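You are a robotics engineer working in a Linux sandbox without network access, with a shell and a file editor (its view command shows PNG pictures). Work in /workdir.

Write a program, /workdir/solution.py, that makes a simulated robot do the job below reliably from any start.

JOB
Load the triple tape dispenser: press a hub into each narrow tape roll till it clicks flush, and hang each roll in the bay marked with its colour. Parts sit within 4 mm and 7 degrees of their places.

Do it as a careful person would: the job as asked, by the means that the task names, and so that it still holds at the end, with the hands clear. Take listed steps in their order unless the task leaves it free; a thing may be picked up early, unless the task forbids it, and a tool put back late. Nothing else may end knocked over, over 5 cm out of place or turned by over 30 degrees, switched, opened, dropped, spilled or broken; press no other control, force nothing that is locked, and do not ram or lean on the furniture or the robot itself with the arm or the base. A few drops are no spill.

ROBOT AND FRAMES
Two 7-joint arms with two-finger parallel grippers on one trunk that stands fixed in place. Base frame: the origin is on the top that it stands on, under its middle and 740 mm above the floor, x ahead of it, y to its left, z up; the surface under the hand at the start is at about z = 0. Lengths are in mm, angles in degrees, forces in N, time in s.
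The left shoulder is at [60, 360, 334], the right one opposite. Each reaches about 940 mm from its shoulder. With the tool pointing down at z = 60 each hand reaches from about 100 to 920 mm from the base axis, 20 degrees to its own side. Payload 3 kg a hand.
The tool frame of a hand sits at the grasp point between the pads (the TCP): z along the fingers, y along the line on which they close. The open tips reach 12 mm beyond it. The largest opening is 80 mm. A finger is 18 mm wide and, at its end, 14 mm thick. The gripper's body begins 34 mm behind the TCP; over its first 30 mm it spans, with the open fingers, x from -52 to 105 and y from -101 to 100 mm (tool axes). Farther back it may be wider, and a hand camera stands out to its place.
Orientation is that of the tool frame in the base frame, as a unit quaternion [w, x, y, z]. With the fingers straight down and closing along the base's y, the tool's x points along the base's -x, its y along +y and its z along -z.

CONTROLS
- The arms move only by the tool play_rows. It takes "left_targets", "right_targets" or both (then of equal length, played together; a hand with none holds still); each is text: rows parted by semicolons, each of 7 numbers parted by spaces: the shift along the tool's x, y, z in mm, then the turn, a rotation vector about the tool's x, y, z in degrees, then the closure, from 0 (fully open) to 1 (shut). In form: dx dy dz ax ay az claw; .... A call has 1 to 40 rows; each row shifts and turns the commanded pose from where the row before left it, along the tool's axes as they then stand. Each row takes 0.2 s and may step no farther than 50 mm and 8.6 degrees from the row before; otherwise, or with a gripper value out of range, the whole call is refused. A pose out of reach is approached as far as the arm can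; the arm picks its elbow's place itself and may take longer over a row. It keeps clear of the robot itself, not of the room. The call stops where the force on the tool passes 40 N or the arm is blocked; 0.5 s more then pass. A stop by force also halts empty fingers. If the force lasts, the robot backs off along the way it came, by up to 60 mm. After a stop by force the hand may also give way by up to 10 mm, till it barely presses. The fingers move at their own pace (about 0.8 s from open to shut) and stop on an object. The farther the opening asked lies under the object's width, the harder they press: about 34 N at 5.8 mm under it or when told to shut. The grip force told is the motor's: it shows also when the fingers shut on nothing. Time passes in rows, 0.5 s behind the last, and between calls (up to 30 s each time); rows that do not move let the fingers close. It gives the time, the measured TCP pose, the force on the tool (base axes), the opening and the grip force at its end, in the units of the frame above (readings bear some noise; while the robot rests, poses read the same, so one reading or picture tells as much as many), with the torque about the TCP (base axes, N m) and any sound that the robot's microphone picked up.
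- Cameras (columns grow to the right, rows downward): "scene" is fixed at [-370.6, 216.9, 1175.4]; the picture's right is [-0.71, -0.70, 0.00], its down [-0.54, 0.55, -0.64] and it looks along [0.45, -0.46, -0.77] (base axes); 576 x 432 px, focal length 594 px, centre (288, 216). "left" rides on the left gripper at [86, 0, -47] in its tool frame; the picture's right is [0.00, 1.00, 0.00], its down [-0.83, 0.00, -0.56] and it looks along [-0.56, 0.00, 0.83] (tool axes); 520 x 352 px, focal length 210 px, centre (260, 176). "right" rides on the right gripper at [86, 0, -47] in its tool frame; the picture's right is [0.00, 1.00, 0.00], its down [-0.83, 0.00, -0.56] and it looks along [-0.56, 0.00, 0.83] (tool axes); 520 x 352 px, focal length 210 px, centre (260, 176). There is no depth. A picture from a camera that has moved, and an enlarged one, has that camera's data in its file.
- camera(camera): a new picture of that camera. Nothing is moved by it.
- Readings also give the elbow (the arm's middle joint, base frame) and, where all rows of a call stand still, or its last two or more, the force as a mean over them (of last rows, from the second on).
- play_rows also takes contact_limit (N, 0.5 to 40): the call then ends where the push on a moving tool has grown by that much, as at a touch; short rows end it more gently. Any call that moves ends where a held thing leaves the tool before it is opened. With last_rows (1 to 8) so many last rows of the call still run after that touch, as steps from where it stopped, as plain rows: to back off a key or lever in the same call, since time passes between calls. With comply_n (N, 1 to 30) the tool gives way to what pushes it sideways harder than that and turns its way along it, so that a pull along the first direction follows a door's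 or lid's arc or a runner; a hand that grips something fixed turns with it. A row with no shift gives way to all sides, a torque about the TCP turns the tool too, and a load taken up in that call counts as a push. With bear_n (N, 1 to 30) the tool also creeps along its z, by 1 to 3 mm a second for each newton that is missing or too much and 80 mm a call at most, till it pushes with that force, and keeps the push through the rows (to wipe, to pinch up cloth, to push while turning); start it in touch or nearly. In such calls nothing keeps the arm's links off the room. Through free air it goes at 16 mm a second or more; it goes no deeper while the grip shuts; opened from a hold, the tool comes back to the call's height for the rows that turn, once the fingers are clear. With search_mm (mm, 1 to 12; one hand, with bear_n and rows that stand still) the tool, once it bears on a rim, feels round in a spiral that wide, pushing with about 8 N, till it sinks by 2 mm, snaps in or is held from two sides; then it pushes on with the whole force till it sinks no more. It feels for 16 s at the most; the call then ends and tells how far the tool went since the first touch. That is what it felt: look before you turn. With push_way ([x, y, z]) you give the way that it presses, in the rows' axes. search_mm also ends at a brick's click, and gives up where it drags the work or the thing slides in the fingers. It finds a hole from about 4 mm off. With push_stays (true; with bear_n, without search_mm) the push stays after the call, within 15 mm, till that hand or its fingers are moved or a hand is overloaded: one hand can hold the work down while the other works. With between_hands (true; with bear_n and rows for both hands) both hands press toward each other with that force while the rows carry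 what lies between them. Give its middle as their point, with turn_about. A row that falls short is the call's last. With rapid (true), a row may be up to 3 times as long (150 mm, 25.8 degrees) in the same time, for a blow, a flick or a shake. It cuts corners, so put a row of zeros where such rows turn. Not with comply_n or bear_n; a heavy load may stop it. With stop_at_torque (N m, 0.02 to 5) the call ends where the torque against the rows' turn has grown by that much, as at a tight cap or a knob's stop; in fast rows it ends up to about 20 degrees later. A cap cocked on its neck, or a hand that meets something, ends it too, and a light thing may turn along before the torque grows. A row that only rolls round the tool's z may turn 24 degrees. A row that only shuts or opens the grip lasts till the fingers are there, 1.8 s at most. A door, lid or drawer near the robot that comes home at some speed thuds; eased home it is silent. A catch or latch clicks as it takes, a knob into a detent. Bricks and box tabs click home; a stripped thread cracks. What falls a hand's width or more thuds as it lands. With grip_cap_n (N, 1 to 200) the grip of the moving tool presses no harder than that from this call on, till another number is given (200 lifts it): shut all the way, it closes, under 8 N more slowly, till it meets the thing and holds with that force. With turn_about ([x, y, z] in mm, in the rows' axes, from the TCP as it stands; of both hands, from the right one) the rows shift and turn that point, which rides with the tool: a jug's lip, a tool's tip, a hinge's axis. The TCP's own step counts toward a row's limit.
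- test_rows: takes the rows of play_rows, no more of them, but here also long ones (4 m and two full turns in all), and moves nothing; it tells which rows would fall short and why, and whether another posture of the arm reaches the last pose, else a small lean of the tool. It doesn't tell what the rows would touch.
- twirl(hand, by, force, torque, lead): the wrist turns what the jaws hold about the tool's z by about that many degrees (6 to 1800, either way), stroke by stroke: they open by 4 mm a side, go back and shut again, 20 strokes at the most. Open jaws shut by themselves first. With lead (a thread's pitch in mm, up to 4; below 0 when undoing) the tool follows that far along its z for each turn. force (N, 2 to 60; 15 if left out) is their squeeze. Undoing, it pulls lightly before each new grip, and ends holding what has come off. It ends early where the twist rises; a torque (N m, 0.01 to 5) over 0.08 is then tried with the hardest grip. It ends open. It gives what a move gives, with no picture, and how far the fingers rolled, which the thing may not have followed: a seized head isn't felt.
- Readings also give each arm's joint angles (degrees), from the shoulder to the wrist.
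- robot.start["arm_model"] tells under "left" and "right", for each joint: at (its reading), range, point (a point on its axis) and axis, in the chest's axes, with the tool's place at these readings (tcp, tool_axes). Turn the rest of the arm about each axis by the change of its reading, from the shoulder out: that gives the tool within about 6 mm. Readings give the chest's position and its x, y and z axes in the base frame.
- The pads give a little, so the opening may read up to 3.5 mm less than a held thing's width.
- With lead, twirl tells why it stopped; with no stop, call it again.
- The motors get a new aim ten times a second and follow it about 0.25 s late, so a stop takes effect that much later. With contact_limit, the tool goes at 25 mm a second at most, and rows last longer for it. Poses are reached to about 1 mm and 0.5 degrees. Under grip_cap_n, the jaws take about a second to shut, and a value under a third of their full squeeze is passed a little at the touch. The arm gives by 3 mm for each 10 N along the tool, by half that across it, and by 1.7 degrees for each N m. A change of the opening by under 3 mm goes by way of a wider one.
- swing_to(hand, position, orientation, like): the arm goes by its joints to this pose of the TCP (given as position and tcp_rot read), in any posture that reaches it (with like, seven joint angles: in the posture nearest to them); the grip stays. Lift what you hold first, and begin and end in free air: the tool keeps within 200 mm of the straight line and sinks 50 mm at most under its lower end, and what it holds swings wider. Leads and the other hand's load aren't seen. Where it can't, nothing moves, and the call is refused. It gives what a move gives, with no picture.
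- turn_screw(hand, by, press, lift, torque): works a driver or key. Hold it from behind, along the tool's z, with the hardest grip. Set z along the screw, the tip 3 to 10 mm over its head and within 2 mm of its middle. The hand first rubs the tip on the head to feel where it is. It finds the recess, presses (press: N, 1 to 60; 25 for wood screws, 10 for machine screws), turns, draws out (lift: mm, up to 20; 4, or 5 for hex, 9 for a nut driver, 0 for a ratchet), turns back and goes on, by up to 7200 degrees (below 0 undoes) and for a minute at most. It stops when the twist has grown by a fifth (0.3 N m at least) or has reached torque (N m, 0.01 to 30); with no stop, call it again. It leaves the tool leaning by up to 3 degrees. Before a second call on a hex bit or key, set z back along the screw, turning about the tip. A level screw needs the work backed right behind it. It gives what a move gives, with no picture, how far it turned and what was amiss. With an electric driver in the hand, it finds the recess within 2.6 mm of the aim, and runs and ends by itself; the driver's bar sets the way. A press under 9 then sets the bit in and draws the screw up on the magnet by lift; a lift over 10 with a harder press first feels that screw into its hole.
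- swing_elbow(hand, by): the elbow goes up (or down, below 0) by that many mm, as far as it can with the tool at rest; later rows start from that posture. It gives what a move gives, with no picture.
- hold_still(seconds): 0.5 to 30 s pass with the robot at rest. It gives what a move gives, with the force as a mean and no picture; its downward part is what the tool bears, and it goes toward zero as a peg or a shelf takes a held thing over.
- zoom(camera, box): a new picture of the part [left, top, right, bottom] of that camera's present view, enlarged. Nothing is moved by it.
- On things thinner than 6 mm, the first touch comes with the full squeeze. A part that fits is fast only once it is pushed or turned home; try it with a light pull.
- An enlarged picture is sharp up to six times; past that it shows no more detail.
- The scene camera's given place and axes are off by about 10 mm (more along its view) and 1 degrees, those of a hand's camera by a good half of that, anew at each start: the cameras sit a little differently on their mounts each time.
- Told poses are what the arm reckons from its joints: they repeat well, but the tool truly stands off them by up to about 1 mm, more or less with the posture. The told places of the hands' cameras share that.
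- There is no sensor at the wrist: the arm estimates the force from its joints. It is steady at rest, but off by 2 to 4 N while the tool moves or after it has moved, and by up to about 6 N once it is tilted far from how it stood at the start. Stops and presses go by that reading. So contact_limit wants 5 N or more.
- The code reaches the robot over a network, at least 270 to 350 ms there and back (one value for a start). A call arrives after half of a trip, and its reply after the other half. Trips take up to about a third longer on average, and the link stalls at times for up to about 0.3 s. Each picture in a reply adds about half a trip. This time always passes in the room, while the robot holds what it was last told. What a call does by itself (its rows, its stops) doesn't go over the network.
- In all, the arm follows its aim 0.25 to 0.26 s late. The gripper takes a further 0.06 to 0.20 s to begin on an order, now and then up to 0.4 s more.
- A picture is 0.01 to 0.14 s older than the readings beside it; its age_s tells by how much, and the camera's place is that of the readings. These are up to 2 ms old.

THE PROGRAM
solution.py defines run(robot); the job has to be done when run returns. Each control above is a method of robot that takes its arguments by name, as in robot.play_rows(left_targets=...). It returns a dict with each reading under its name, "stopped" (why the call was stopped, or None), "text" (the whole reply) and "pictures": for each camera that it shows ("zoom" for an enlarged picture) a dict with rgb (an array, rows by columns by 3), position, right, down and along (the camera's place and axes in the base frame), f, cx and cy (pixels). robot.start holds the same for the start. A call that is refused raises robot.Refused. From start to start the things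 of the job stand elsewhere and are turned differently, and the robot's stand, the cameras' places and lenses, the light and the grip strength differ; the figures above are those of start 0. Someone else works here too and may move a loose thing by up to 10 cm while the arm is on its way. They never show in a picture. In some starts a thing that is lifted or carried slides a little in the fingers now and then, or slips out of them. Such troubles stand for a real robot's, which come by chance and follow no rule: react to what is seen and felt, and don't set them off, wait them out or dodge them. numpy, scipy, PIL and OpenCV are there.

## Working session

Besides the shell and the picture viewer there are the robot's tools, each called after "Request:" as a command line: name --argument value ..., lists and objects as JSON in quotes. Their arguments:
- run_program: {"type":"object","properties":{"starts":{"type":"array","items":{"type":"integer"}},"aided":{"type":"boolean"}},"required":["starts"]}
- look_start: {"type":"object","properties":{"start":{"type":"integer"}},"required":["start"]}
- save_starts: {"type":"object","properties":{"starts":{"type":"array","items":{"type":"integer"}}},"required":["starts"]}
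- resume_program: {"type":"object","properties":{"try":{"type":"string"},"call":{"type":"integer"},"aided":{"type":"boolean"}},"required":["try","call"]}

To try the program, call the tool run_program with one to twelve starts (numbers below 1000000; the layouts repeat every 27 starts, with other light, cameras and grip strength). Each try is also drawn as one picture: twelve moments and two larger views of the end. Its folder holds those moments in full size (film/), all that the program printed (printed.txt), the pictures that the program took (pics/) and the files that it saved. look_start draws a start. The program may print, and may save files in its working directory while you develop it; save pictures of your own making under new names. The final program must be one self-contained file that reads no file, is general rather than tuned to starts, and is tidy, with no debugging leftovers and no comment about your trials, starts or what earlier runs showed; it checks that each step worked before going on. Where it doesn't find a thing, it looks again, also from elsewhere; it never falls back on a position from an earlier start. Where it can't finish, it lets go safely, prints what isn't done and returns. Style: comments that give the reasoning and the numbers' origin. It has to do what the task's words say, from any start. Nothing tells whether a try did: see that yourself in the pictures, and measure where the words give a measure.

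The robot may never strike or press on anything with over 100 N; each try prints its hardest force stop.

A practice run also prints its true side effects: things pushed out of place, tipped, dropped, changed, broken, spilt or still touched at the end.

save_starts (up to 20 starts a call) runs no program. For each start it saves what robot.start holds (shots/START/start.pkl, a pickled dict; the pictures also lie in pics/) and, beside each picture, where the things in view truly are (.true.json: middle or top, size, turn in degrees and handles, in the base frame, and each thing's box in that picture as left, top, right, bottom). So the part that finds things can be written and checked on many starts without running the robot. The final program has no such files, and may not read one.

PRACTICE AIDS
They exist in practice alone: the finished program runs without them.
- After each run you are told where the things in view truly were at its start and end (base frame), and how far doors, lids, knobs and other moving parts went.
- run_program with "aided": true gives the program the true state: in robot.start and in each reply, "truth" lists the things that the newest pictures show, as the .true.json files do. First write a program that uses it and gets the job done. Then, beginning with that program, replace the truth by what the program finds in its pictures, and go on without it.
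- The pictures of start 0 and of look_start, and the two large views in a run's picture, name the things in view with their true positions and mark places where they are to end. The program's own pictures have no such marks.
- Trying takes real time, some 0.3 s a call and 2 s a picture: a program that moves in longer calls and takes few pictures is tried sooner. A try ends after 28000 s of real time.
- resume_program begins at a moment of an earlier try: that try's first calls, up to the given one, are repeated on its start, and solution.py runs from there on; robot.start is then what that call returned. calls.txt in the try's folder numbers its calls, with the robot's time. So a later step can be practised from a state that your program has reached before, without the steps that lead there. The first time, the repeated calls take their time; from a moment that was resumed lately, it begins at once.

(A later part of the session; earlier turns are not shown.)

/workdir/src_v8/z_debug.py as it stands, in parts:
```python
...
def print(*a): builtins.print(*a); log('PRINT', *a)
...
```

Request:
run_program --starts '[1001,1002,1003,1004,1005,1006,1007,1008,1009,1010,1011,1012]'

```text
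start 1001: the program ran to its end; ended at 524 s after 232 calls; force stops 0; side effects: none; picture: runs/036_start1001/film.png
truly, at the start (base frame, mm): triple tape dispenser middle [268.0, 19.0, 46.0], turned -87.0 degrees; narrow red tape roll middle [465.0, -282.0, 24.0], turned 6.0 degrees; narrow green tape roll middle [330.0, -408.0, 20.0], turned -56.0 degrees; narrow yellow tape roll middle [288.0, -182.0, 24.0], turned -162.0 degrees; tape hub middle [257.0, 318.0, 24.0], turned 78.0 degrees; tape hub middle [337.0, 245.0, 24.0], turned 78.0 degrees; tape hub middle [234.0, 212.0, 24.0], turned 78.0 degrees; tape loading leaflet middle [614.0, 30.0, 133.0], turned -90.0 degrees; hub board middle [292.0, 255.0, 6.0], turned -102.0 degrees; steel roller middle [300.0, 413.0, 23.0], turned 90.0 degrees; steel roller middle [300.0, 475.0, 23.0], turned 90.0 degrees; roller board middle [300.0, 475.0, 7.0], turned -90.0 degrees
truly, at the end (base frame, mm): triple tape dispenser middle [268.0, 19.0, 46.0], turned -87.0 degrees; narrow red tape roll middle [301.0, 70.0, 70.0], turned -176.0 degrees; narrow green tape roll middle [304.0, 22.0, 70.0], turned 4.0 degrees; narrow yellow tape roll middle [307.0, -29.0, 70.0], turned 3.0 degrees; tape hub middle [307.0, -29.0, 70.0], turned -177.0 degrees; tape hub middle [304.0, 22.0, 70.0], turned -176.0 degrees; tape hub middle [301.0, 70.0, 70.0], turned -176.0 degrees; tape loading leaflet middle [614.0, 30.0, 133.0], turned -90.0 degrees; hub board middle [292.0, 255.0, 6.0], turned -102.0 degrees; steel roller middle [300.0, 413.0, 23.0], turned 90.0 degrees
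Setback: the right hand did not get there (stopped in row 5 (right hand): the held thing left the tool; the commanded pose is now the measured one)

start 1002: the program ran to its end; ended at 504 s after 222 calls; force stops 0; side effects: none; picture: runs/036_start1002/film.png
truly, at the start (base frame, mm): triple tape dispenser middle [197.0, 30.0, 46.0], turned 96.0 degrees; narrow red tape roll middle [357.0, -179.0, 24.0], turned -110.0 degrees; narrow green tape roll middle [289.0, -386.0, 22.0], turned -101.0 degrees; narrow yellow tape roll middle [144.0, -208.0, 20.0], turned 151.0 degrees; tape hub middle [151.0, 250.0, 21.0], turned 176.0 degrees; tape hub middle [351.0, 267.0, 24.0], turned 87.0 degrees; tape hub middle [255.0, 217.0, 24.0], turned 87.0 degrees; tape loading leaflet middle [563.0, 107.0, 133.0], turned -90.0 degrees; hub board middle [304.0, 269.0, 6.0], turned -93.0 degrees
truly, at the end (base frame, mm): triple tape dispenser middle [197.0, 30.0, 46.0], turned 96.0 degrees; narrow red tape roll middle [167.0, -23.0, 70.0], turned 6.0 degrees; narrow green tape roll middle [162.0, 25.0, 70.0], turned -174.0 degrees; narrow yellow tape roll middle [157.0, 75.0, 70.0], turned 6.0 degrees; tape hub middle [162.0, 25.0, 70.0], turned -174.0 degrees; tape hub middle [167.0, -23.0, 70.0], turned -174.0 degrees; tape hub middle [157.0, 75.0, 70.0], turned 6.0 degrees; tape loading leaflet middle [563.0, 107.0, 133.0], turned -90.0 degrees; hub board middle [304.0, 269.0, 6.0], turned -93.0 degrees; steel roller middle [300.0, 413.0, 23.0], turned 90.0 degrees

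start 1003: the program ran to its end; ended at 664 s after 307 calls; force stops 0; side effects: none; picture: runs/036_start1003/film.png
truly, at the start (base frame, mm): triple tape dispenser middle [326.0, -352.0, 46.0], turned -91.0 degrees; narrow red tape roll middle [404.0, -512.0, 24.0], turned -83.0 degrees; narrow green tape roll middle [269.0, -761.0, 20.0], turned 103.0 degrees; narrow yellow tape roll middle [119.0, -550.0, 19.0], turned -130.0 degrees; tape hub middle [197.0, -66.0, 24.0], turned 87.0 degrees; tape hub middle [288.0, -124.0, 24.0], turned 87.0 degrees; tape hub middle [192.0, -174.0, 24.0], turned 87.0 degrees; tape loading leaflet middle [582.0, -325.0, 133.0], turned -90.0 degrees; tape roll board middle [286.0, -602.0, 6.0], turned -89.0 degrees; steel roller middle [300.0, 13.0, 23.0], turned 90.0 degrees
truly, at the end (base frame, mm): triple tape dispenser middle [326.0, -352.0, 46.0], turned -91.0 degrees; narrow red tape roll middle [361.0, -302.0, 70.0], turned -1.0 degrees; narrow green tape roll middle [360.0, -351.0, 70.0], turned -1.0 degrees; narrow yellow tape roll middle [360.0, -402.0, 70.0], turned -1.0 degrees; tape hub middle [361.0, -302.0, 70.0], turned 179.0 degrees; tape hub middle [360.0, -351.0, 70.0], turned -1.0 degrees; tape hub middle [360.0, -402.0, 70.0], turned 179.0 degrees; tape loading leaflet middle [582.0, -325.0, 133.0], turned -90.0 degrees; hub board middle [241.0, -122.0, 6.0], turned -93.0 degrees; steel roller middle [300.0, 13.0, 23.0], turned 90.0 degrees; tape roll board middle [286.0, -602.0, 6.0], turned -89.0 degrees
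Setback: the right hand did not get there (stopped in row 1 (right hand): the held thing left the tool; the commanded pose is now the measured one)
Setback: the right hand did not get there (stopped in row 1 (right hand): the held thing left the tool; the commanded pose is now the measured one)
Setback: the right hand did not get there (stopped in row 1 (right hand): the held thing left the tool; the commanded pose is now the measured one)

start 1004: the program ran to its end; ended at 514 s after 218 calls; force stops 0; side effects: none; picture: runs/036_start1004/film.png
truly, at the start (base frame, mm): triple tape dispenser middle [355.0, 28.0, 46.0], turned -96.0 degrees; narrow red tape roll middle [426.0, -324.0, 24.0], turned 5.0 degrees; narrow green tape roll middle [250.0, -377.0, 20.0], turned 43.0 degrees; narrow yellow tape roll middle [268.0, -149.0, 24.0], turned -178.0 degrees; tape hub middle [257.0, 323.0, 24.0], turned 76.0 degrees; tape hub middle [335.0, 248.0, 24.0], turned 76.0 degrees; tape hub middle [231.0, 218.0, 24.0], turned 76.0 degrees; tape loading leaflet middle [598.0, -30.0, 133.0], turned -88.0 degrees; steel roller middle [300.0, 413.0, 23.0], turned 90.0 degrees; hub board middle [289.0, 259.0, 6.0], turned -104.0 degrees; steel roller middle [300.0, 475.0, 23.0], turned 90.0 degrees; roller board middle [300.0, 475.0, 7.0], turned -90.0 degrees
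truly, at the end (base frame, mm): triple tape dispenser middle [355.0, 28.0, 46.0], turned -96.0 degrees; narrow red tape roll middle [396.0, 74.0, 70.0], turned 174.0 degrees; narrow green tape roll middle [391.0, 24.0, 70.0], turned 175.0 degrees; narrow yellow tape roll middle [385.0, -26.0, 70.0], turned -6.0 degrees; tape hub middle [385.0, -26.0, 70.0], turned 174.0 degrees; tape hub middle [391.0, 24.0, 70.0], turned 175.0 degrees; tape hub middle [396.0, 74.0, 70.0], turned 174.0 degrees; hub board middle [289.0, 259.0, 6.0], turned -104.0 degrees; tape loading leaflet middle [598.0, -30.0, 133.0], turned -88.0 degrees; steel roller middle [300.0, 413.0, 23.0], turned 90.0 degrees; tape roll board middle [318.0, -227.0, 6.0], turned -98.0 degrees

start 1005: the program ran to its end; ended at 510 s after 219 calls; force stops 0; side effects: none; picture: runs/036_start1005/film.png
truly, at the start (base frame, mm): triple tape dispenser middle [309.0, 30.0, 46.0], turned -81.0 degrees; narrow red tape roll middle [408.0, -264.0, 24.0], turned -69.0 degrees; narrow green tape roll middle [279.0, -375.0, 24.0], turned 122.0 degrees; narrow yellow tape roll middle [205.0, -224.0, 24.0], turned -143.0 degrees; tape hub middle [251.0, 328.0, 24.0], turned 86.0 degrees; tape hub middle [341.0, 267.0, 24.0], turned 86.0 degrees; tape hub middle [243.0, 220.0, 24.0], turned 86.0 degrees; tape loading leaflet middle [591.0, 57.0, 133.0], turned -85.0 degrees; steel roller middle [300.0, 413.0, 23.0], turned 90.0 degrees; steel roller middle [300.0, 475.0, 23.0], turned 90.0 degrees; hub board middle [294.0, 271.0, 6.0], turned -94.0 degrees; roller board middle [300.0, 475.0, 7.0], turned -90.0 degrees; rubber roller middle [300.0, 537.0, 23.0], turned 90.0 degrees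; thumb nut middle [450.0, 645.0, 8.0], turned 90.0 degrees; tape roll board middle [291.0, -259.0, 6.0], turned -63.0 degrees
truly, at the end (base frame, mm): triple tape dispenser middle [309.0, 30.0, 46.0], turned -81.0 degrees; narrow red tape roll middle [335.0, 86.0, 70.0], turned 9.0 degrees; narrow green tape roll middle [344.0, 36.0, 70.0], turned -171.0 degrees; narrow yellow tape roll middle [351.0, -13.0, 70.0], turned 9.0 degrees; tape hub middle [351.0, -13.0, 70.0], turned 9.0 degrees; tape hub middle [335.0, 86.0, 70.0], turned 9.0 degrees; tape hub middle [344.0, 36.0, 70.0], turned -171.0 degrees; tape loading leaflet middle [591.0, 57.0, 133.0], turned -85.0 degrees; hub board middle [294.0, 271.0, 6.0], turned -94.0 degrees; steel roller middle [300.0, 413.0, 23.0], turned 90.0 degrees

start 1006: the program ran to its end; ended at 608 s after 270 calls; force stops 0; side effects: none; picture: runs/036_start1006/film.png
truly, at the start (base frame, mm): triple tape dispenser middle [282.0, -351.0, 46.0], turned -90.0 degrees; narrow red tape roll middle [331.0, -535.0, 24.0], turned -104.0 degrees; narrow green tape roll middle [169.0, -732.0, 21.0], turned -91.0 degrees; narrow yellow tape roll middle [124.0, -535.0, 21.0], turned 56.0 degrees; tape hub middle [267.0, -95.0, 24.0], turned 90.0 degrees; tape hub middle [461.0, -258.0, 21.0], turned 179.0 degrees; tape hub middle [267.0, -203.0, 24.0], turned 90.0 degrees; tape loading leaflet middle [615.0, -397.0, 133.0], turned -91.0 degrees; steel roller middle [300.0, 13.0, 23.0], turned 90.0 degrees; thumb nut middle [450.0, 245.0, 8.0], turned 90.0 degrees; steel roller middle [300.0, 75.0, 23.0], turned 90.0 degrees
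truly, at the end (base frame, mm): triple tape dispenser middle [282.0, -351.0, 46.0], turned -90.0 degrees; narrow red tape roll middle [317.0, -300.0, 70.0], turned 0.0 degrees; narrow green tape roll middle [316.0, -349.0, 70.0], turned 0.0 degrees; narrow yellow tape roll middle [317.0, -399.0, 70.0], turned -180.0 degrees; tape hub middle [316.0, -349.0, 70.0], turned 0.0 degrees; tape hub middle [317.0, -300.0, 70.0], turned -180.0 degrees; tape hub middle [317.0, -399.0, 70.0], turned 0.0 degrees; hub board middle [314.0, -149.0, 6.0], turned -90.0 degrees; tape loading leaflet middle [615.0, -397.0, 133.0], turned -91.0 degrees; steel roller middle [300.0, 13.0, 23.0], turned 90.0 degrees
Setback: the right hand did not get there (stopped in row 8 (right hand): the held thing left the tool; the commanded pose is now the measured one)
Setback: the right hand did not get there (stopped in row 1 (right hand): the held thing left the tool; the commanded pose is now the measured one)
Setback: the yellow roll has moved

start 1007: the program ran to its end; ended at 519 s after 231 calls; force stops 0; side effects: none; picture: runs/036_start1007/film.png
truly, at the start (base frame, mm): triple tape dispenser middle [333.0, 42.0, 46.0], turned 90.0 degrees; narrow red tape roll middle [415.0, -176.0, 24.0], turned 44.0 degrees; narrow green tape roll middle [239.0, -316.0, 21.0], turned -3.0 degrees; narrow yellow tape roll middle [237.0, -140.0, 22.0], turned 143.0 degrees; tape hub middle [276.0, 306.0, 24.0], turned 94.0 degrees; tape hub middle [374.0, 259.0, 24.0], turned 94.0 degrees; tape hub middle [284.0, 198.0, 24.0], turned 94.0 degrees; tape loading leaflet middle [613.0, -68.0, 133.0], turned -89.0 degrees; tape roll board middle [372.0, -213.0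, 6.0], turned -90.0 degrees; steel roller middle [300.0, 413.0, 23.0], turned 90.0 degrees; hub board middle [327.0, 256.0, 6.0], turned -86.0 degrees; steel roller middle [300.0, 475.0, 23.0], turned 90.0 degrees; roller board middle [300.0, 475.0, 7.0], turned -90.0 degrees; rubber roller middle [300.0, 537.0, 23.0], turned 90.0 degrees
truly, at the end (base frame, mm): triple tape dispenser middle [333.0, 42.0, 46.0], turned 90.0 degrees; narrow red tape roll middle [297.0, -7.0, 70.0], turned 0.0 degrees; narrow green tape roll middle [298.0, 44.0, 70.0], turned 0.0 degrees; narrow yellow tape roll middle [298.0, 92.0, 70.0], turned 0.0 degrees; tape hub middle [298.0, 92.0, 70.0], turned 180.0 degrees; tape hub middle [297.0, -7.0, 70.0], turned 0.0 degrees; tape hub middle [298.0, 44.0, 70.0], turned 180.0 degrees; hub board middle [327.0, 256.0, 6.0], turned -86.0 degrees; tape loading leaflet middle [613.0, -68.0, 133.0], turned -89.0 degrees; steel roller middle [300.0, 413.0, 23.0], turned 90.0 degrees; tape roll board middle [372.0, -213.0, 6.0], turned -90.0 degrees
Setback: the yellow roll has moved

start 1008: the program ran to its end; ended at 654 s after 278 calls; force stops 0; side effects: none; picture: runs/036_start1008/film.png
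truly, at the start (base frame, mm): triple tape dispenser middle [310.0, -329.0, 46.0], turned -90.0 degrees; narrow red tape roll middle [291.0, -540.0, 24.0], turned 62.0 degrees; narrow green tape roll middle [178.0, -728.0, 22.0], turned -175.0 degrees; narrow yellow tape roll middle [95.0, -600.0, 24.0], turned 98.0 degrees; tape hub middle [173.0, -31.0, 24.0], turned 84.0 degrees; tape hub middle [261.0, -94.0, 24.0], turned 84.0 degrees; tape hub middle [162.0, -138.0, 24.0], turned 84.0 degrees; tape loading leaflet middle [545.0, -254.0, 133.0], turned -90.0 degrees; tape roll board middle [197.0, -587.0, 6.0], turned -88.0 degrees; steel roller middle [250.0, 63.0, 23.0], turned 90.0 degrees; steel roller middle [250.0, 125.0, 23.0], turned 90.0 degrees; roller board middle [250.0, 125.0, 7.0], turned -90.0 degrees; hub board middle [214.0, -89.0, 6.0], turned -96.0 degrees; rubber roller middle [250.0, 187.0, 23.0], turned 90.0 degrees; thumb nut middle [400.0, 295.0, 8.0], turned 90.0 degrees
truly, at the end (base frame, mm): triple tape dispenser middle [310.0, -329.0, 46.0], turned -90.0 degrees; narrow red tape roll middle [345.0, -281.0, 70.0], turned 180.0 degrees; narrow green tape roll middle [344.0, -330.0, 70.0], turned 0.0 degrees; narrow yellow tape roll middle [345.0, -380.0, 70.0], turned 179.0 degrees; tape hub middle [344.0, -330.0, 70.0], turned 180.0 degrees; tape hub middle [345.0, -281.0, 70.0], turned 180.0 degrees; tape hub middle [345.0, -380.0, 70.0], turned -1.0 degrees; tape loading leaflet middle [545.0, -254.0, 133.0], turned -90.0 degrees; hub board middle [214.0, -89.0, 6.0], turned -96.0 degrees
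Setback: the red roll has moved

start 1009: the program ran to its end; ended at 551 s after 242 calls; force stops 0; side effects: none; picture: runs/036_start1009/film.png
truly, at the start (base frame, mm): triple tape dispenser middle [296.0, -265.0, 46.0], turned -83.0 degrees; narrow red tape roll middle [432.0, -529.0, 24.0], turned -13.0 degrees; narrow green tape roll middle [229.0, -691.0, 20.0], turned 123.0 degrees; narrow yellow tape roll middle [187.0, -517.0, 19.0], turned 13.0 degrees; tape hub middle [336.0, 24.0, 24.0], turned 93.0 degrees; tape hub middle [434.0, -24.0, 24.0], turned 93.0 degrees; tape hub middle [343.0, -84.0, 24.0], turned 93.0 degrees; tape loading leaflet middle [618.0, -264.0, 133.0], turned -89.0 degrees; hub board middle [387.0, -27.0, 6.0], turned -87.0 degrees; tape roll board middle [349.0, -567.0, 6.0], turned -94.0 degrees
truly, at the end (base frame, mm): triple tape dispenser middle [296.0, -265.0, 46.0], turned -83.0 degrees; narrow red tape roll middle [325.0, -211.0, 70.0], turned -173.0 degrees; narrow green tape roll middle [331.0, -261.0, 70.0], turned -173.0 degrees; narrow yellow tape roll middle [337.0, -309.0, 70.0], turned -173.0 degrees; tape hub middle [331.0, -261.0, 70.0], turned -173.0 degrees; tape hub middle [325.0, -211.0, 70.0], turned -173.0 degrees; tape hub middle [337.0, -309.0, 70.0], turned -173.0 degrees; tape loading leaflet middle [618.0, -264.0, 133.0], turned -89.0 degrees; hub board middle [387.0, -27.0, 6.0], turned -87.0 degrees; steel roller middle [300.0, 113.0, 23.0], turned 90.0 degrees
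Setback: the green roll has moved
Setback: the green roll has moved

start 1010: the program ran to its end; ended at 620 s after 279 calls; force stops 0; side effects: none; picture: runs/036_start1010/film.png
truly, at the start (base frame, mm): triple tape dispenser middle [308.0, -314.0, 46.0], turned -89.0 degrees; narrow red tape roll middle [397.0, -668.0, 24.0], turned -17.0 degrees; narrow green tape roll middle [174.0, -741.0, 20.0], turned 135.0 degrees; narrow yellow tape roll middle [140.0, -549.0, 19.0], turned -38.0 degrees; tape hub middle [267.0, -35.0, 24.0], turned 95.0 degrees; tape hub middle [365.0, -82.0, 24.0], turned 95.0 degrees; tape hub middle [276.0, -143.0, 24.0], turned 95.0 degrees; tape loading leaflet middle [557.0, -261.0, 133.0], turned -94.0 degrees; tape roll board middle [299.0, -603.0, 6.0], turned -89.0 degrees
truly, at the end (base frame, mm): triple tape dispenser middle [308.0, -314.0, 46.0], turned -89.0 degrees; narrow red tape roll middle [342.0, -264.0, 70.0], turned -179.0 degrees; narrow green tape roll middle [343.0, -314.0, 70.0], turned 0.0 degrees; narrow yellow tape roll middle [343.0, -364.0, 70.0], turned -180.0 degrees; tape hub middle [342.0, -264.0, 70.0], turned -179.0 degrees; tape hub middle [343.0, -314.0, 70.0], turned -180.0 degrees; tape hub middle [343.0, -364.0, 70.0], turned -180.0 degrees; tape loading leaflet middle [557.0, -261.0, 133.0], turned -94.0 degrees; hub board middle [318.0, -85.0, 6.0], turned -85.0 degrees; steel roller middle [250.0, 63.0, 23.0], turned 90.0 degrees
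Setback: the yellow roll does not go into its bay

start 1011: the program ran to its end; ended at 484 s after 214 calls; force stops 0; side effects: none; picture: runs/036_start1011/film.png
truly, at the start (base frame, mm): triple tape dispenser middle [278.0, -64.0, 46.0], turned 93.0 degrees; narrow red tape roll middle [442.0, -455.0, 24.0], turned 108.0 degrees; narrow green tape roll middle [240.0, -510.0, 20.0], turned -101.0 degrees; narrow yellow tape roll middle [283.0, -293.0, 24.0], turned -169.0 degrees; tape hub middle [189.0, 223.0, 24.0], turned 80.0 degrees; tape hub middle [273.0, 154.0, 24.0], turned 80.0 degrees; tape hub middle [171.0, 116.0, 24.0], turned 80.0 degrees; tape loading leaflet middle [591.0, -38.0, 133.0], turned -90.0 degrees; tape roll board middle [344.0, -362.0, 6.0], turned -89.0 degrees; steel roller middle [300.0, 313.0, 23.0], turned 90.0 degrees; hub board middle [227.0, 162.0, 6.0], turned -100.0 degrees
truly, at the end (base frame, mm): triple tape dispenser middle [278.0, -64.0, 46.0], turned 93.0 degrees; narrow red tape roll middle [246.0, -115.0, 70.0], turned -177.0 degrees; narrow green tape roll middle [243.0, -65.0, 70.0], turned 3.0 degrees; narrow yellow tape roll middle [241.0, -15.0, 70.0], turned -177.0 degrees; tape hub middle [246.0, -115.0, 70.0], turned 3.0 degrees; tape hub middle [241.0, -15.0, 70.0], turned -177.0 degrees; tape hub middle [243.0, -65.0, 70.0], turned -177.0 degrees; tape loading leaflet middle [591.0, -38.0, 133.0], turned -90.0 degrees; hub board middle [227.0, 162.0, 6.0], turned -100.0 degrees; steel roller middle [300.0, 313.0, 23.0], turned 90.0 degrees

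start 1012: the program ran to its end; ended at 508 s after 234 calls; force stops 0; side effects: none; picture: runs/036_start1012/film.png
truly, at the start (base frame, mm): triple tape dispenser middle [288.0, -188.0, 46.0], turned -91.0 degrees; narrow red tape roll middle [425.0, -544.0, 24.0], turned 94.0 degrees; narrow green tape roll middle [246.0, -587.0, 22.0], turned 80.0 degrees; narrow yellow tape roll middle [240.0, -428.0, 24.0], turned -89.0 degrees; tape hub middle [265.0, 82.0, 24.0], turned 93.0 degrees; tape hub middle [96.0, -170.0, 21.0], turned 97.0 degrees; tape hub middle [270.0, -25.0, 24.0], turned 93.0 degrees; tape roll board middle [325.0, -456.0, 6.0], turned -98.0 degrees; tape loading leaflet middle [599.0, -174.0, 133.0], turned -93.0 degrees; hub board middle [314.0, 31.0, 6.0], turned -87.0 degrees
truly, at the end (base frame, mm): triple tape dispenser middle [288.0, -188.0, 46.0], turned -91.0 degrees; narrow red tape roll middle [323.0, -139.0, 70.0], turned 179.0 degrees; narrow green tape roll middle [322.0, -190.0, 70.0], turned 179.0 degrees; narrow yellow tape roll middle [321.0, -239.0, 70.0], turned -1.0 degrees; tape hub middle [323.0, -139.0, 70.0], turned 179.0 degrees; tape hub middle [321.0, -239.0, 70.0], turned 179.0 degrees; tape hub middle [322.0, -190.0, 70.0], turned 179.0 degrees; tape loading leaflet middle [599.0, -174.0, 133.0], turned -93.0 degrees; hub board middle [314.0, 31.0, 6.0], turned -87.0 degrees
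```

```bash
cd /workdir && md5sum solution.py && wc -l solution.py && ls runs | tail -14 && ls runs/036_start1010 && cat runs/036_start1010/printed.txt && wc -l runs/036_start1010/calls.txt && ls runs/036_start1010/pics | wc -l
```

```text
72ea1cbafdee874ac4a3f1552f863cd5  solution.py
1868 solution.py
035_start346
035_start347
036_start1001
036_start1002
036_start1003
036_start1004
036_start1005
036_start1006
036_start1007
036_start1008
036_start1009
036_start1010
036_start1011
036_start1012
calls.txt
film
film.png
pics
printed.txt
solution.py
Setback: the yellow roll does not go into its bay
279 runs/036_start1010/calls.txt
144
```

```bash
cd /workdir && cut -c1-220 runs/036_start1010/calls.txt | grep -n -i "contact" | head -60
```

```text
(no output)
```

```bash
cd /workdir && cut -c1-140 runs/036_start1010/calls.txt | awk 'NR<=279' | grep -v -E "camera|zoom" | cut -c1-110 | head -150; grep -n "does not go into" -B60 -A12 solution.py | sed -n 1,130p
```

```text
1 0.9 s play_rows
2 2.0 s play_rows
3 6.0 s play_rows
4 8.0 s swing_to
5 11.1 s play_rows
6 12.9 s swing_to
7 14.4 s play_rows
9 17.8 s play_rows
11 22.6 s play_rows
13 26.6 s play_rows
15 30.5 s play_rows
17 34.6 s play_rows
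19 63.0 s play_rows
20 66.3 s play_rows
22 70.6 s play_rows
24 76.7 s play_rows
26 105.9 s play_rows
27 113.8 s play_rows
29 115.9 s play_rows
31 120.4 s play_rows
32 121.7 s play_rows
33 123.5 s play_rows
34 125.1 s play_rows
36 128.9 s play_rows
37 130.2 s play_rows
38 132.4 s play_rows
39 137.1 s play_rows
40 139.0 s swing_to
41 141.9 s play_rows
43 144.8 s play_rows
45 148.3 s play_rows
46 149.6 s play_rows
47 151.4 s play_rows
48 153.6 s play_rows
50 157.4 s play_rows
51 158.7 s play_rows
52 160.1 s play_rows
53 163.3 s play_rows
55 165.5 s play_rows
57 169.2 s play_rows
58 170.7 s play_rows
59 172.6 s play_rows
60 174.9 s play_rows
62 178.7 s play_rows
63 179.9 s play_rows
64 182.1 s play_rows
65 185.4 s play_rows
66 189.8 s play_rows
67 191.8 s swing_to
68 194.7 s play_rows
70 196.9 s play_rows
72 200.7 s play_rows
73 202.1 s play_rows
74 204.0 s play_rows
75 209.8 s play_rows
77 212.4 s play_rows
79 217.8 s play_rows
80 220.2 s play_rows
81 221.3 s play_rows
82 222.5 s play_rows
83 224.0 s play_rows
84 230.1 s play_rows
86 232.2 s play_rows
88 236.2 s play_rows
89 237.6 s play_rows
90 239.5 s play_rows
91 244.6 s play_rows
92 246.4 s swing_to
93 247.5 s play_rows
95 249.9 s play_rows
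97 254.9 s play_rows
98 257.4 s play_rows
99 258.5 s play_rows
100 260.0 s play_rows
101 261.4 s play_rows
102 266.3 s play_rows
103 268.2 s swing_to
104 269.9 s play_rows
106 272.1 s play_rows
108 275.6 s play_rows
109 277.1 s play_rows
110 278.9 s play_rows
111 283.1 s play_rows
113 285.5 s play_rows
114 287.4 s swing_to
115 288.6 s play_rows
117 293.9 s play_rows
118 296.3 s play_rows
119 297.4 s play_rows
120 298.6 s play_rows
121 300.1 s play_rows
122 304.4 s play_rows
124 306.6 s play_rows
126 310.3 s play_rows
127 311.8 s play_rows
128 313.6 s play_rows
129 319.6 s play_rows
131 323.6 s play_rows
132 325.7 s play_rows
133 327.2 s play_rows
134 328.5 s play_rows
135 332.4 s play_rows
137 334.6 s play_rows
139 338.5 s play_rows
140 340.0 s play_rows
141 342.4 s play_rows
142 343.8 s play_rows
143 345.8 s swing_to
144 348.2 s play_rows
145 350.0 s swing_to
146 352.2 s play_rows
147 354.1 s play_rows
149 356.0 s play_rows
151 361.9 s play_rows
152 363.3 s play_rows
153 364.9 s play_rows
155 369.9 s play_rows
156 374.4 s play_rows
158 376.7 s play_rows
160 381.2 s play_rows
161 382.6 s play_rows
162 384.5 s play_rows
163 385.9 s play_rows
164 387.9 s swing_to
165 392.9 s play_rows
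166 394.6 s swing_to
167 397.4 s play_rows
169 401.5 s play_rows
170 403.0 s play_rows
171 404.4 s play_rows
172 405.7 s play_rows
173 410.1 s play_rows
175 411.9 s play_rows
176 413.9 s swing_to
177 415.3 s play_rows
179 419.3 s play_rows
180 420.8 s play_rows
181 422.9 s play_rows
182 425.4 s play_rows
183 427.4 s swing_to
184 429.1 s play_rows
185 430.9 s play_rows
187 432.9 s play_rows
189 438.7 s play_rows
190 440.2 s play_rows
191 441.9 s play_rows
193 447.7 s play_rows
194 450.7 s play_rows
196 452.9 s play_rows
198 456.6 s play_rows
1651-            arm.play([np.r_[force / 4 * Z @ arm.pose.R, 0, 0, 0]])  # the arm gave 0.3 mm per N
1652-            if arm.sounds[-1:] == ["snap"]:
1653-                break
1654-        self.release()
1655-        # A hub that fell into the roll may have snapped before; it is then home, and silent.
1656-        if arm.sounds[-1:] != ["snap"] and proud > 1:
1657-            raise Setback(f"the hub has not snapped into {roll.name}")
1658-        self.bench.pressed.add(roll.colour)
1659-
1660-    # Hanging
1661-
1662-    def side_lean(self, start, goal):
1663-        """How to lean the hand sideways on its way, to the side where there is more room.
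1664-
1665-        A roll that slips out upright rolls away. From a lean of atan(12 / 54) = 12.5 degrees on
1666-        it topples instead, so it is carried at twice that.
1667-        """
1668-        def room(lean):
1669-            ends = [start @ lean, goal @ lean]
1670-            postures = [follow(self.arm.joints, ends[0]), *map(posture, ends)]
1671-            rims = np.concatenate([(end @ self.grip.pose)(drum_points(ROLL_R)) for end in ends])
1672-            return min(*map(self.bench.elbow_room, postures), self.bench.gap(rims, [self.held]),
1673-                       *(self.bench.room(end, self.grip.width, self.held) for end in ends))
1674-
1675-        lean = max((Pose(R=rot(angle * X)) for angle in (25, -25)), key=room)
1676-        return lean if room(lean) > 15 else Pose()
1677-
1678-    def line_up(self, roll):
1679-        """Brings the held roll over its bay, after a new look at the marks. Gives its hold."""
1680-        bench = self.bench
1681-        for _ in range(3):
1682-            marks = bench.dispenser(grid(range(-75, 76, 25), [MARK_Y - 18, MARK_Y + 18], [MARK_Z]))
1683-            # With the hand turned as it will be in the bay, the camera's errors cancel out.
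1684-            tool = self.hold_for(bench.bay(roll.colour), self.grip, roll)
1685-            if not self.locate_dispenser(self.look_at(marks, above(tool, 115))):
1686-                self.seek_dispenser()
1687-            tool = self.hold_for(bench.bay(roll.colour), self.grip, roll)
1688-            self.travel(tool + OVER_BAY)
1689-            tool = self.aim(tool, roll)
1690-            if not dispenser_has_moved(self.view, bench.dispenser):
1691-                return tool
1692-        raise Setback("the dispenser is not where its marks were seen")
1693-
1694-    def hang(self, roll, grip):
1695-        """Takes a standing roll by its faces, and lowers it till its pins lie in the slots."""
1696-        arm, bench = self.arm, self.bench
1697-        self.grasp(roll, grip)
1698-        self.grip = self.grip._replace(opening=BAY_OPENING)
1699-        goal = above(self.hold_for(bench.bay(roll.colour), self.grip, roll), 100)
1700-        lean = self.side_lean(above(arm.pose), goal)
1701-        arm.go(arm.pose + 15 * Z, above(arm.pose) @ lean, step=15)
1702-        self.travel(bench.within_reach(goal @ lean))
1703-        for side in (0, 2, -2):  # the bay leaves 2 of play a side, which errors can just use up
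1704-            tool = self.line_up(roll) + side * bench.dispenser.R[:, 0]
1705-            # At 85 up, the roll is 11 over the walls. On top of these its pins would stop 25 short.
1706-            # It sinks the last 2 by itself, since a push on the pins can spring the hub's catch.
1707-            if arm.feel(tool + 85 * Z, tool + 2 * Z) < 8:
1708-                break
1709-            arm.go(tool + OVER_BAY, step=15)
1710-        else:
1711:            raise Setback(f"{roll.name} does not go into its bay")
1712-        self.release()
1713-        roll.pose = self.hanging(roll.colour, [self.look()]) or roll.pose + 25 * Z
1714-        if arm.sounds[-1:] == ["pop"]:
1715-            bench.pressed.discard(roll.colour)
1716-            raise Setback(f"the hub has come loose in {roll.name}")
1717-        if not bench.hangs(roll):
1718-            raise Setback(f"{roll.name} does not hang in its bay")
1719-
1720-    # Choosing the next step. Each of these tells whether it found something to do.
1721-
1722-    def pin_costs(self, part, place=None):
1723-        return np.array([self.bench.best_hold(place or part.pose, grip, part)[0]
```

View /workdir/runs/036_start1010/film.png

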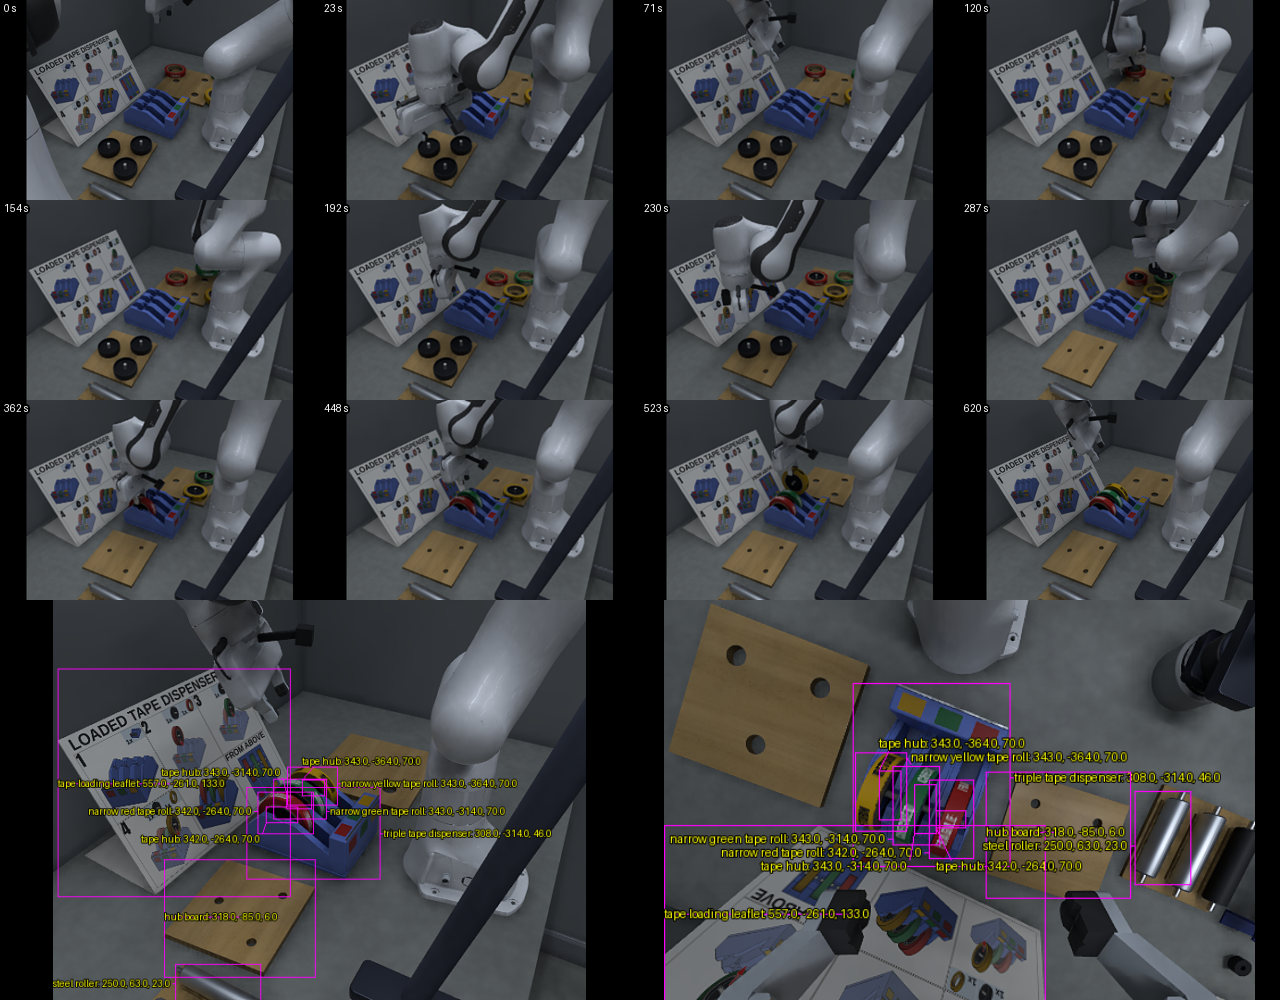

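```bash
cd /workdir && sed -n 215,279p runs/036_start1010/calls.txt | paste - - - ; ls runs/036_start1010/pics | grep png | tail -22
```

```text
215 495.5 s play_rows	216 496.9 s play_rows	217 500.9 s play_rows
218 503.1 s swing_to	219 507.2 s play_rows	220 508.9 s play_rows
221 509.3 s camera	222 510.9 s play_rows	223 511.3 s camera
224 514.7 s play_rows	225 516.2 s play_rows	226 517.6 s play_rows
227 517.9 s camera	228 519.5 s play_rows	229 520.0 s camera
230 523.4 s play_rows	231 524.8 s play_rows	232 526.2 s play_rows
233 526.5 s camera	234 528.1 s play_rows	235 528.5 s camera
236 531.7 s play_rows	237 533.2 s play_rows	238 535.0 s hold_still
239 539.1 s play_rows	240 542.3 s play_rows	241 544.1 s play_rows
242 545.8 s play_rows	243 549.7 s play_rows	244 551.4 s play_rows
245 551.7 s camera	246 555.3 s play_rows	247 555.6 s camera
248 559.5 s play_rows	249 559.9 s camera	250 563.5 s play_rows
251 565.3 s swing_to	252 566.6 s play_rows	253 567.0 s camera
254 572.2 s play_rows	255 576.6 s play_rows	256 578.6 s swing_to
257 580.3 s play_rows	258 580.6 s camera	259 582.5 s play_rows
260 582.8 s camera	261 586.4 s play_rows	262 587.9 s play_rows
263 590.3 s play_rows	264 594.4 s play_rows	265 596.3 s play_rows
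266 596.7 s camera	267 598.3 s play_rows	268 598.6 s camera
269 604.1 s play_rows	270 605.4 s play_rows	271 606.8 s play_rows
272 607.2 s camera	273 609.3 s play_rows	274 610.9 s play_rows
275 611.2 s camera	276 614.7 s play_rows	277 615.0 s camera
278 619.0 s play_rows	279 619.4 s camera	
231_right.png
241_right.png
247_right.png
249_right.png
257_right.png
259_right.png
263_right.png
265_right.png
270_right.png
272_right.png
283_right.png
285_right.png
287_right.png
291_right.png
296_right.png
299_right.png
305_right.png
307_right.png
311_right.png
314_right.png
317_right.png
319_right.png
```

```bash
cd /workdir && python3 -c "
from PIL import Image, ImageDraw
names=['257','259','263','265','270','272','299','305','307']
W=Image.new('RGB',(520*3,352*3))
for i,n in enumerate(names):
    im=Image.open(f'runs/036_start1010/pics/{n}_right.png').convert('RGB'); ImageDraw.Draw(im).text((5,5),n,fill='white'); W.paste(im,(520*(i%3),352*(i//3)))
W.save('/tmp/m1010.png')"
```

```text
(no output)
```

View /tmp/m1010.png

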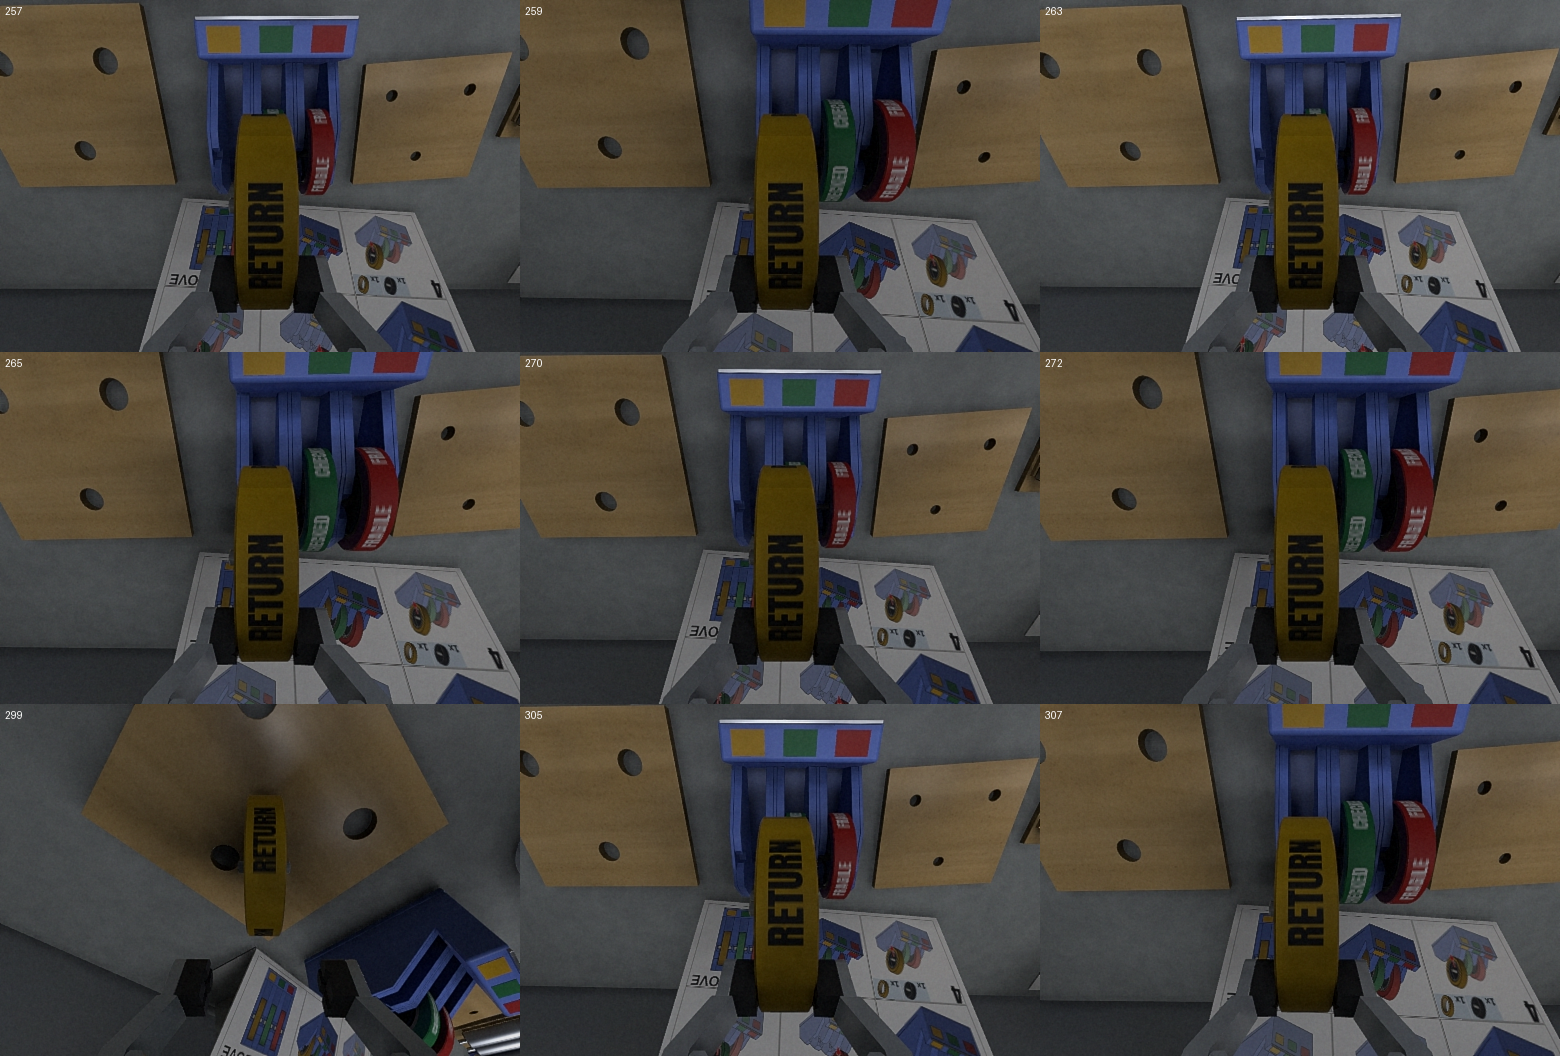

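```bash
cd /workdir && cp solution.py final_036.py && grep -n "def feel" -A32 solution.py && cat > solution.py <<'EOF'
def run(robot):
    print(robot.start["text"])
    print(robot.hold_still(seconds=1)["text"])
    r = robot.camera(camera="right")
    for t in r.get("truth", []):
        print({k: v for k, v in t.items() if k != "box"} if isinstance(t, dict) else t)
    robot.camera(camera="scene")
EOF
```

```text
794:    def feel(self, *poses, step=5):
795-        """Moves slowly till it touches something; tells how far from the goal it ended."""
796-        # The force reading wanders by up to 4 N in motion, so 8 N is a sure touch.
797-        self.play(self.rows(poses, step), contact_limit=8)
798-        return norm(self.pose.p - poses[-1].p)
799-
800-    def jaws(self, opening):
801-        if abs(1 - opening / 80 - self.closure) > 0.01:
802-            self.closure = 1 - opening / 80
803-            self.play([np.zeros(6)])
804-            if self.stopped:  # a stop halts the fingers too
805-                self.play([np.zeros(6)])
806-
807-    def holds(self, width):
808-        """Whether the shut fingers are on something this wide; the pads give up to 3.5 mm."""
809-        return self.closure == 1 and width - 3.5 < self.opening < width + 3
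810-
811-    def swing(self, pose, like):
812-        x, y, z, w = Rotation.from_matrix(pose.R).as_quat().tolist()
813-        self.note(self.robot.swing_to(hand=self.side, position=pose.p.tolist(),
814-                                      orientation=[w, x, y, z], like=list(map(float, like))))
815-        if self.stopped:
816-            raise Setback(f"the {self.side} arm was stopped ({self.stopped})")
817-
818-
819-# The pose of a held part in the tool frame, its width between the pads, and the opening on the
820-# way in. That leaves 9 to 13 mm of play a side, as far as the hub's rim and the bore allow.
821-Grip = collections.namedtuple("Grip", "pose width opening")
822-
823-
824-def pin_grip(pitch, cant=0):
825-    """Across the pin, with the fingertips 2 mm over the hub's web."""
826-    tool = Pose((17.5 + abs(pitch) / 15 + abs(cant) / 2) * Z, rot(cant * X) @ down(0, pitch))
```

Request:
resume_program --try "036_start1010" --call 224 --aided true

```text
start 1010: the program ran to its end; ended at 518 s after 3 calls; force stops 0; side effects: reel yellow is still touched; picture: runs/037_start1010/film.png
truly, at the start (base frame, mm): triple tape dispenser middle [308.0, -314.0, 46.0], turned -89.0 degrees; narrow red tape roll middle [397.0, -668.0, 24.0], turned -17.0 degrees; narrow green tape roll middle [174.0, -741.0, 20.0], turned 135.0 degrees; narrow yellow tape roll middle [140.0, -549.0, 19.0], turned -38.0 degrees; tape hub middle [267.0, -35.0, 24.0], turned 95.0 degrees; tape hub middle [365.0, -82.0, 24.0], turned 95.0 degrees; tape hub middle [276.0, -143.0, 24.0], turned 95.0 degrees; tape loading leaflet middle [557.0, -261.0, 133.0], turned -94.0 degrees; tape roll board middle [299.0, -603.0, 6.0], turned -89.0 degrees
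truly, at the end (base frame, mm): triple tape dispenser middle [308.0, -314.0, 46.0], turned -89.0 degrees; narrow red tape roll middle [342.0, -264.0, 70.0], turned -179.0 degrees; narrow green tape roll middle [343.0, -314.0, 70.0], turned 0.0 degrees; narrow yellow tape roll middle [345.0, -365.0, 140.0], turned 3.0 degrees; tape hub middle [342.0, -264.0, 70.0], turned -179.0 degrees; tape hub middle [343.0, -314.0, 70.0], turned -180.0 degrees; tape hub middle [345.0, -365.0, 140.0], turned 178.0 degrees; tape loading leaflet middle [557.0, -261.0, 133.0], turned -94.0 degrees; tape roll board middle [299.0, -603.0, 6.0], turned -89.0 degrees; hub board middle [318.0, -85.0, 6.0], turned -85.0 degrees
70.0, -250.0]
chest position: [-0.1, -0.1, 334.1]
chest axes: [[1.0, 0.0, 0.0], [0.0, 1.0, 0.0], [0.0, 0.0, 1.0]]
stopped in row 11 (right hand): the force on the tool changed by as much as was asked; the commanded pose now lies on the row's line, as far along as the tool got
time: 516.6
left_position: [328.5, 171.6, 895.4]
left_tcp_rot: [0.511, 0.254, 0.805, -0.162]
left_contact_force: [0.5, 0.6, -1.0]
left_mean force: [0.46, 0.41, -1.04]
left_torque: [-0.25, -0.02, -0.14]
left_opening: 80.0
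left_grasp_force: 0.0
left_joint angles: [33.0, -44.9, 0.6, 99.9, 1.9, 60.1, -1.1]
left_elbow: [-77.9, 449.1, 616.0]
right_position: [353.1, -363.7, 189.8]
right_tcp_rot: [-0.086, -0.002, 0.996, -0.006]
right_contact_force: [-0.5, 0.0, 0.3]
right_mean force: [-0.46, -0.05, 0.4]
right_torque: [-0.01, 0.13, 0.03]
right_opening: 23.8
right_grasp_force: 35.0
right_joint angles: [-4.9, -26.2, 5.1, 166.8, 2.0, 49.2, -2.1]
right_elbow: [-4.9, -347.1, 654.2]
chest position: [-0.1, -0.1, 334.1]
chest axes: [[1.0, 0.0, 0.0], [0.0, 1.0, 0.0], [0.0, 0.0, 1.0]]
{'name': 'triple tape dispenser', 'centre': [308.0, -314.0, 46.0], 'size': [156.0, 210.0, 92.0], 'yaw': -89.0, 'tilt': 0, 'foot_top_z': [0.0, 92.0]}
{'name': 'narrow red tape roll', 'centre': [342.0, -264.0, 70.0], 'size': [108.0, 108.0, 24.0], 'yaw': -179.0, 'tilt': 90, 'foot_top_z': [-5.0, 145.0]}
{'name': 'narrow green tape roll', 'centre': [343.0, -314.0, 70.0], 'size': [108.0, 108.0, 24.0], 'yaw': 0.0, 'tilt': 90, 'foot_top_z': [-1.0, 141.0]}
{'name': 'narrow yellow tape roll', 'centre': [345.0, -365.0, 140.0], 'size': [108.0, 108.0, 24.0], 'yaw': 3.0, 'tilt': 89, 'foot_top_z': [67.0, 212.0]}
{'name': 'tape hub', 'centre': [342.0, -264.0, 70.0], 'size': [75.0, 75.0, 42.0], 'yaw': -179.0, 'tilt': 90, 'foot_top_z': [18.0, 122.0]}
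{'name': 'tape hub', 'centre': [343.0, -314.0, 70.0], 'size': [75.0, 75.0, 42.0], 'yaw': -180.0, 'tilt': 90, 'foot_top_z': [18.0, 122.0]}
{'name': 'tape hub', 'centre': [345.0, -365.0, 140.0], 'size': [75.0, 75.0, 42.0], 'yaw': 178.0, 'tilt': 89, 'foot_top_z': [89.0, 190.0]}
{'name': 'tape loading leaflet', 'centre': [557.0, -261.0, 133.0], 'size': [420.0, 193.0, 265.0], 'yaw': -94.0, 'tilt': 0, 'foot_top_z': [0.0, 265.0]}
{'name': 'tape roll board', 'centre': [299.0, -603.0, 6.0], 'size': [260.0, 244.0, 12.0], 'yaw': -89.0, 'tilt': 0, 'foot_top_z': [0.0, 12.0]}
{'name': 'hub board', 'centre': [318.0, -85.0, 6.0], 'size': [190.0, 180.0, 12.0], 'yaw': -85.0, 'tilt': 0, 'foot_top_z': [0.0, 12.0]}
```

```bash
cd /workdir && cp solution.py /tmp/probe.py && cp final_036.py solution.py && md5sum solution.py
```

```text
72ea1cbafdee874ac4a3f1552f863cd5  solution.py
```

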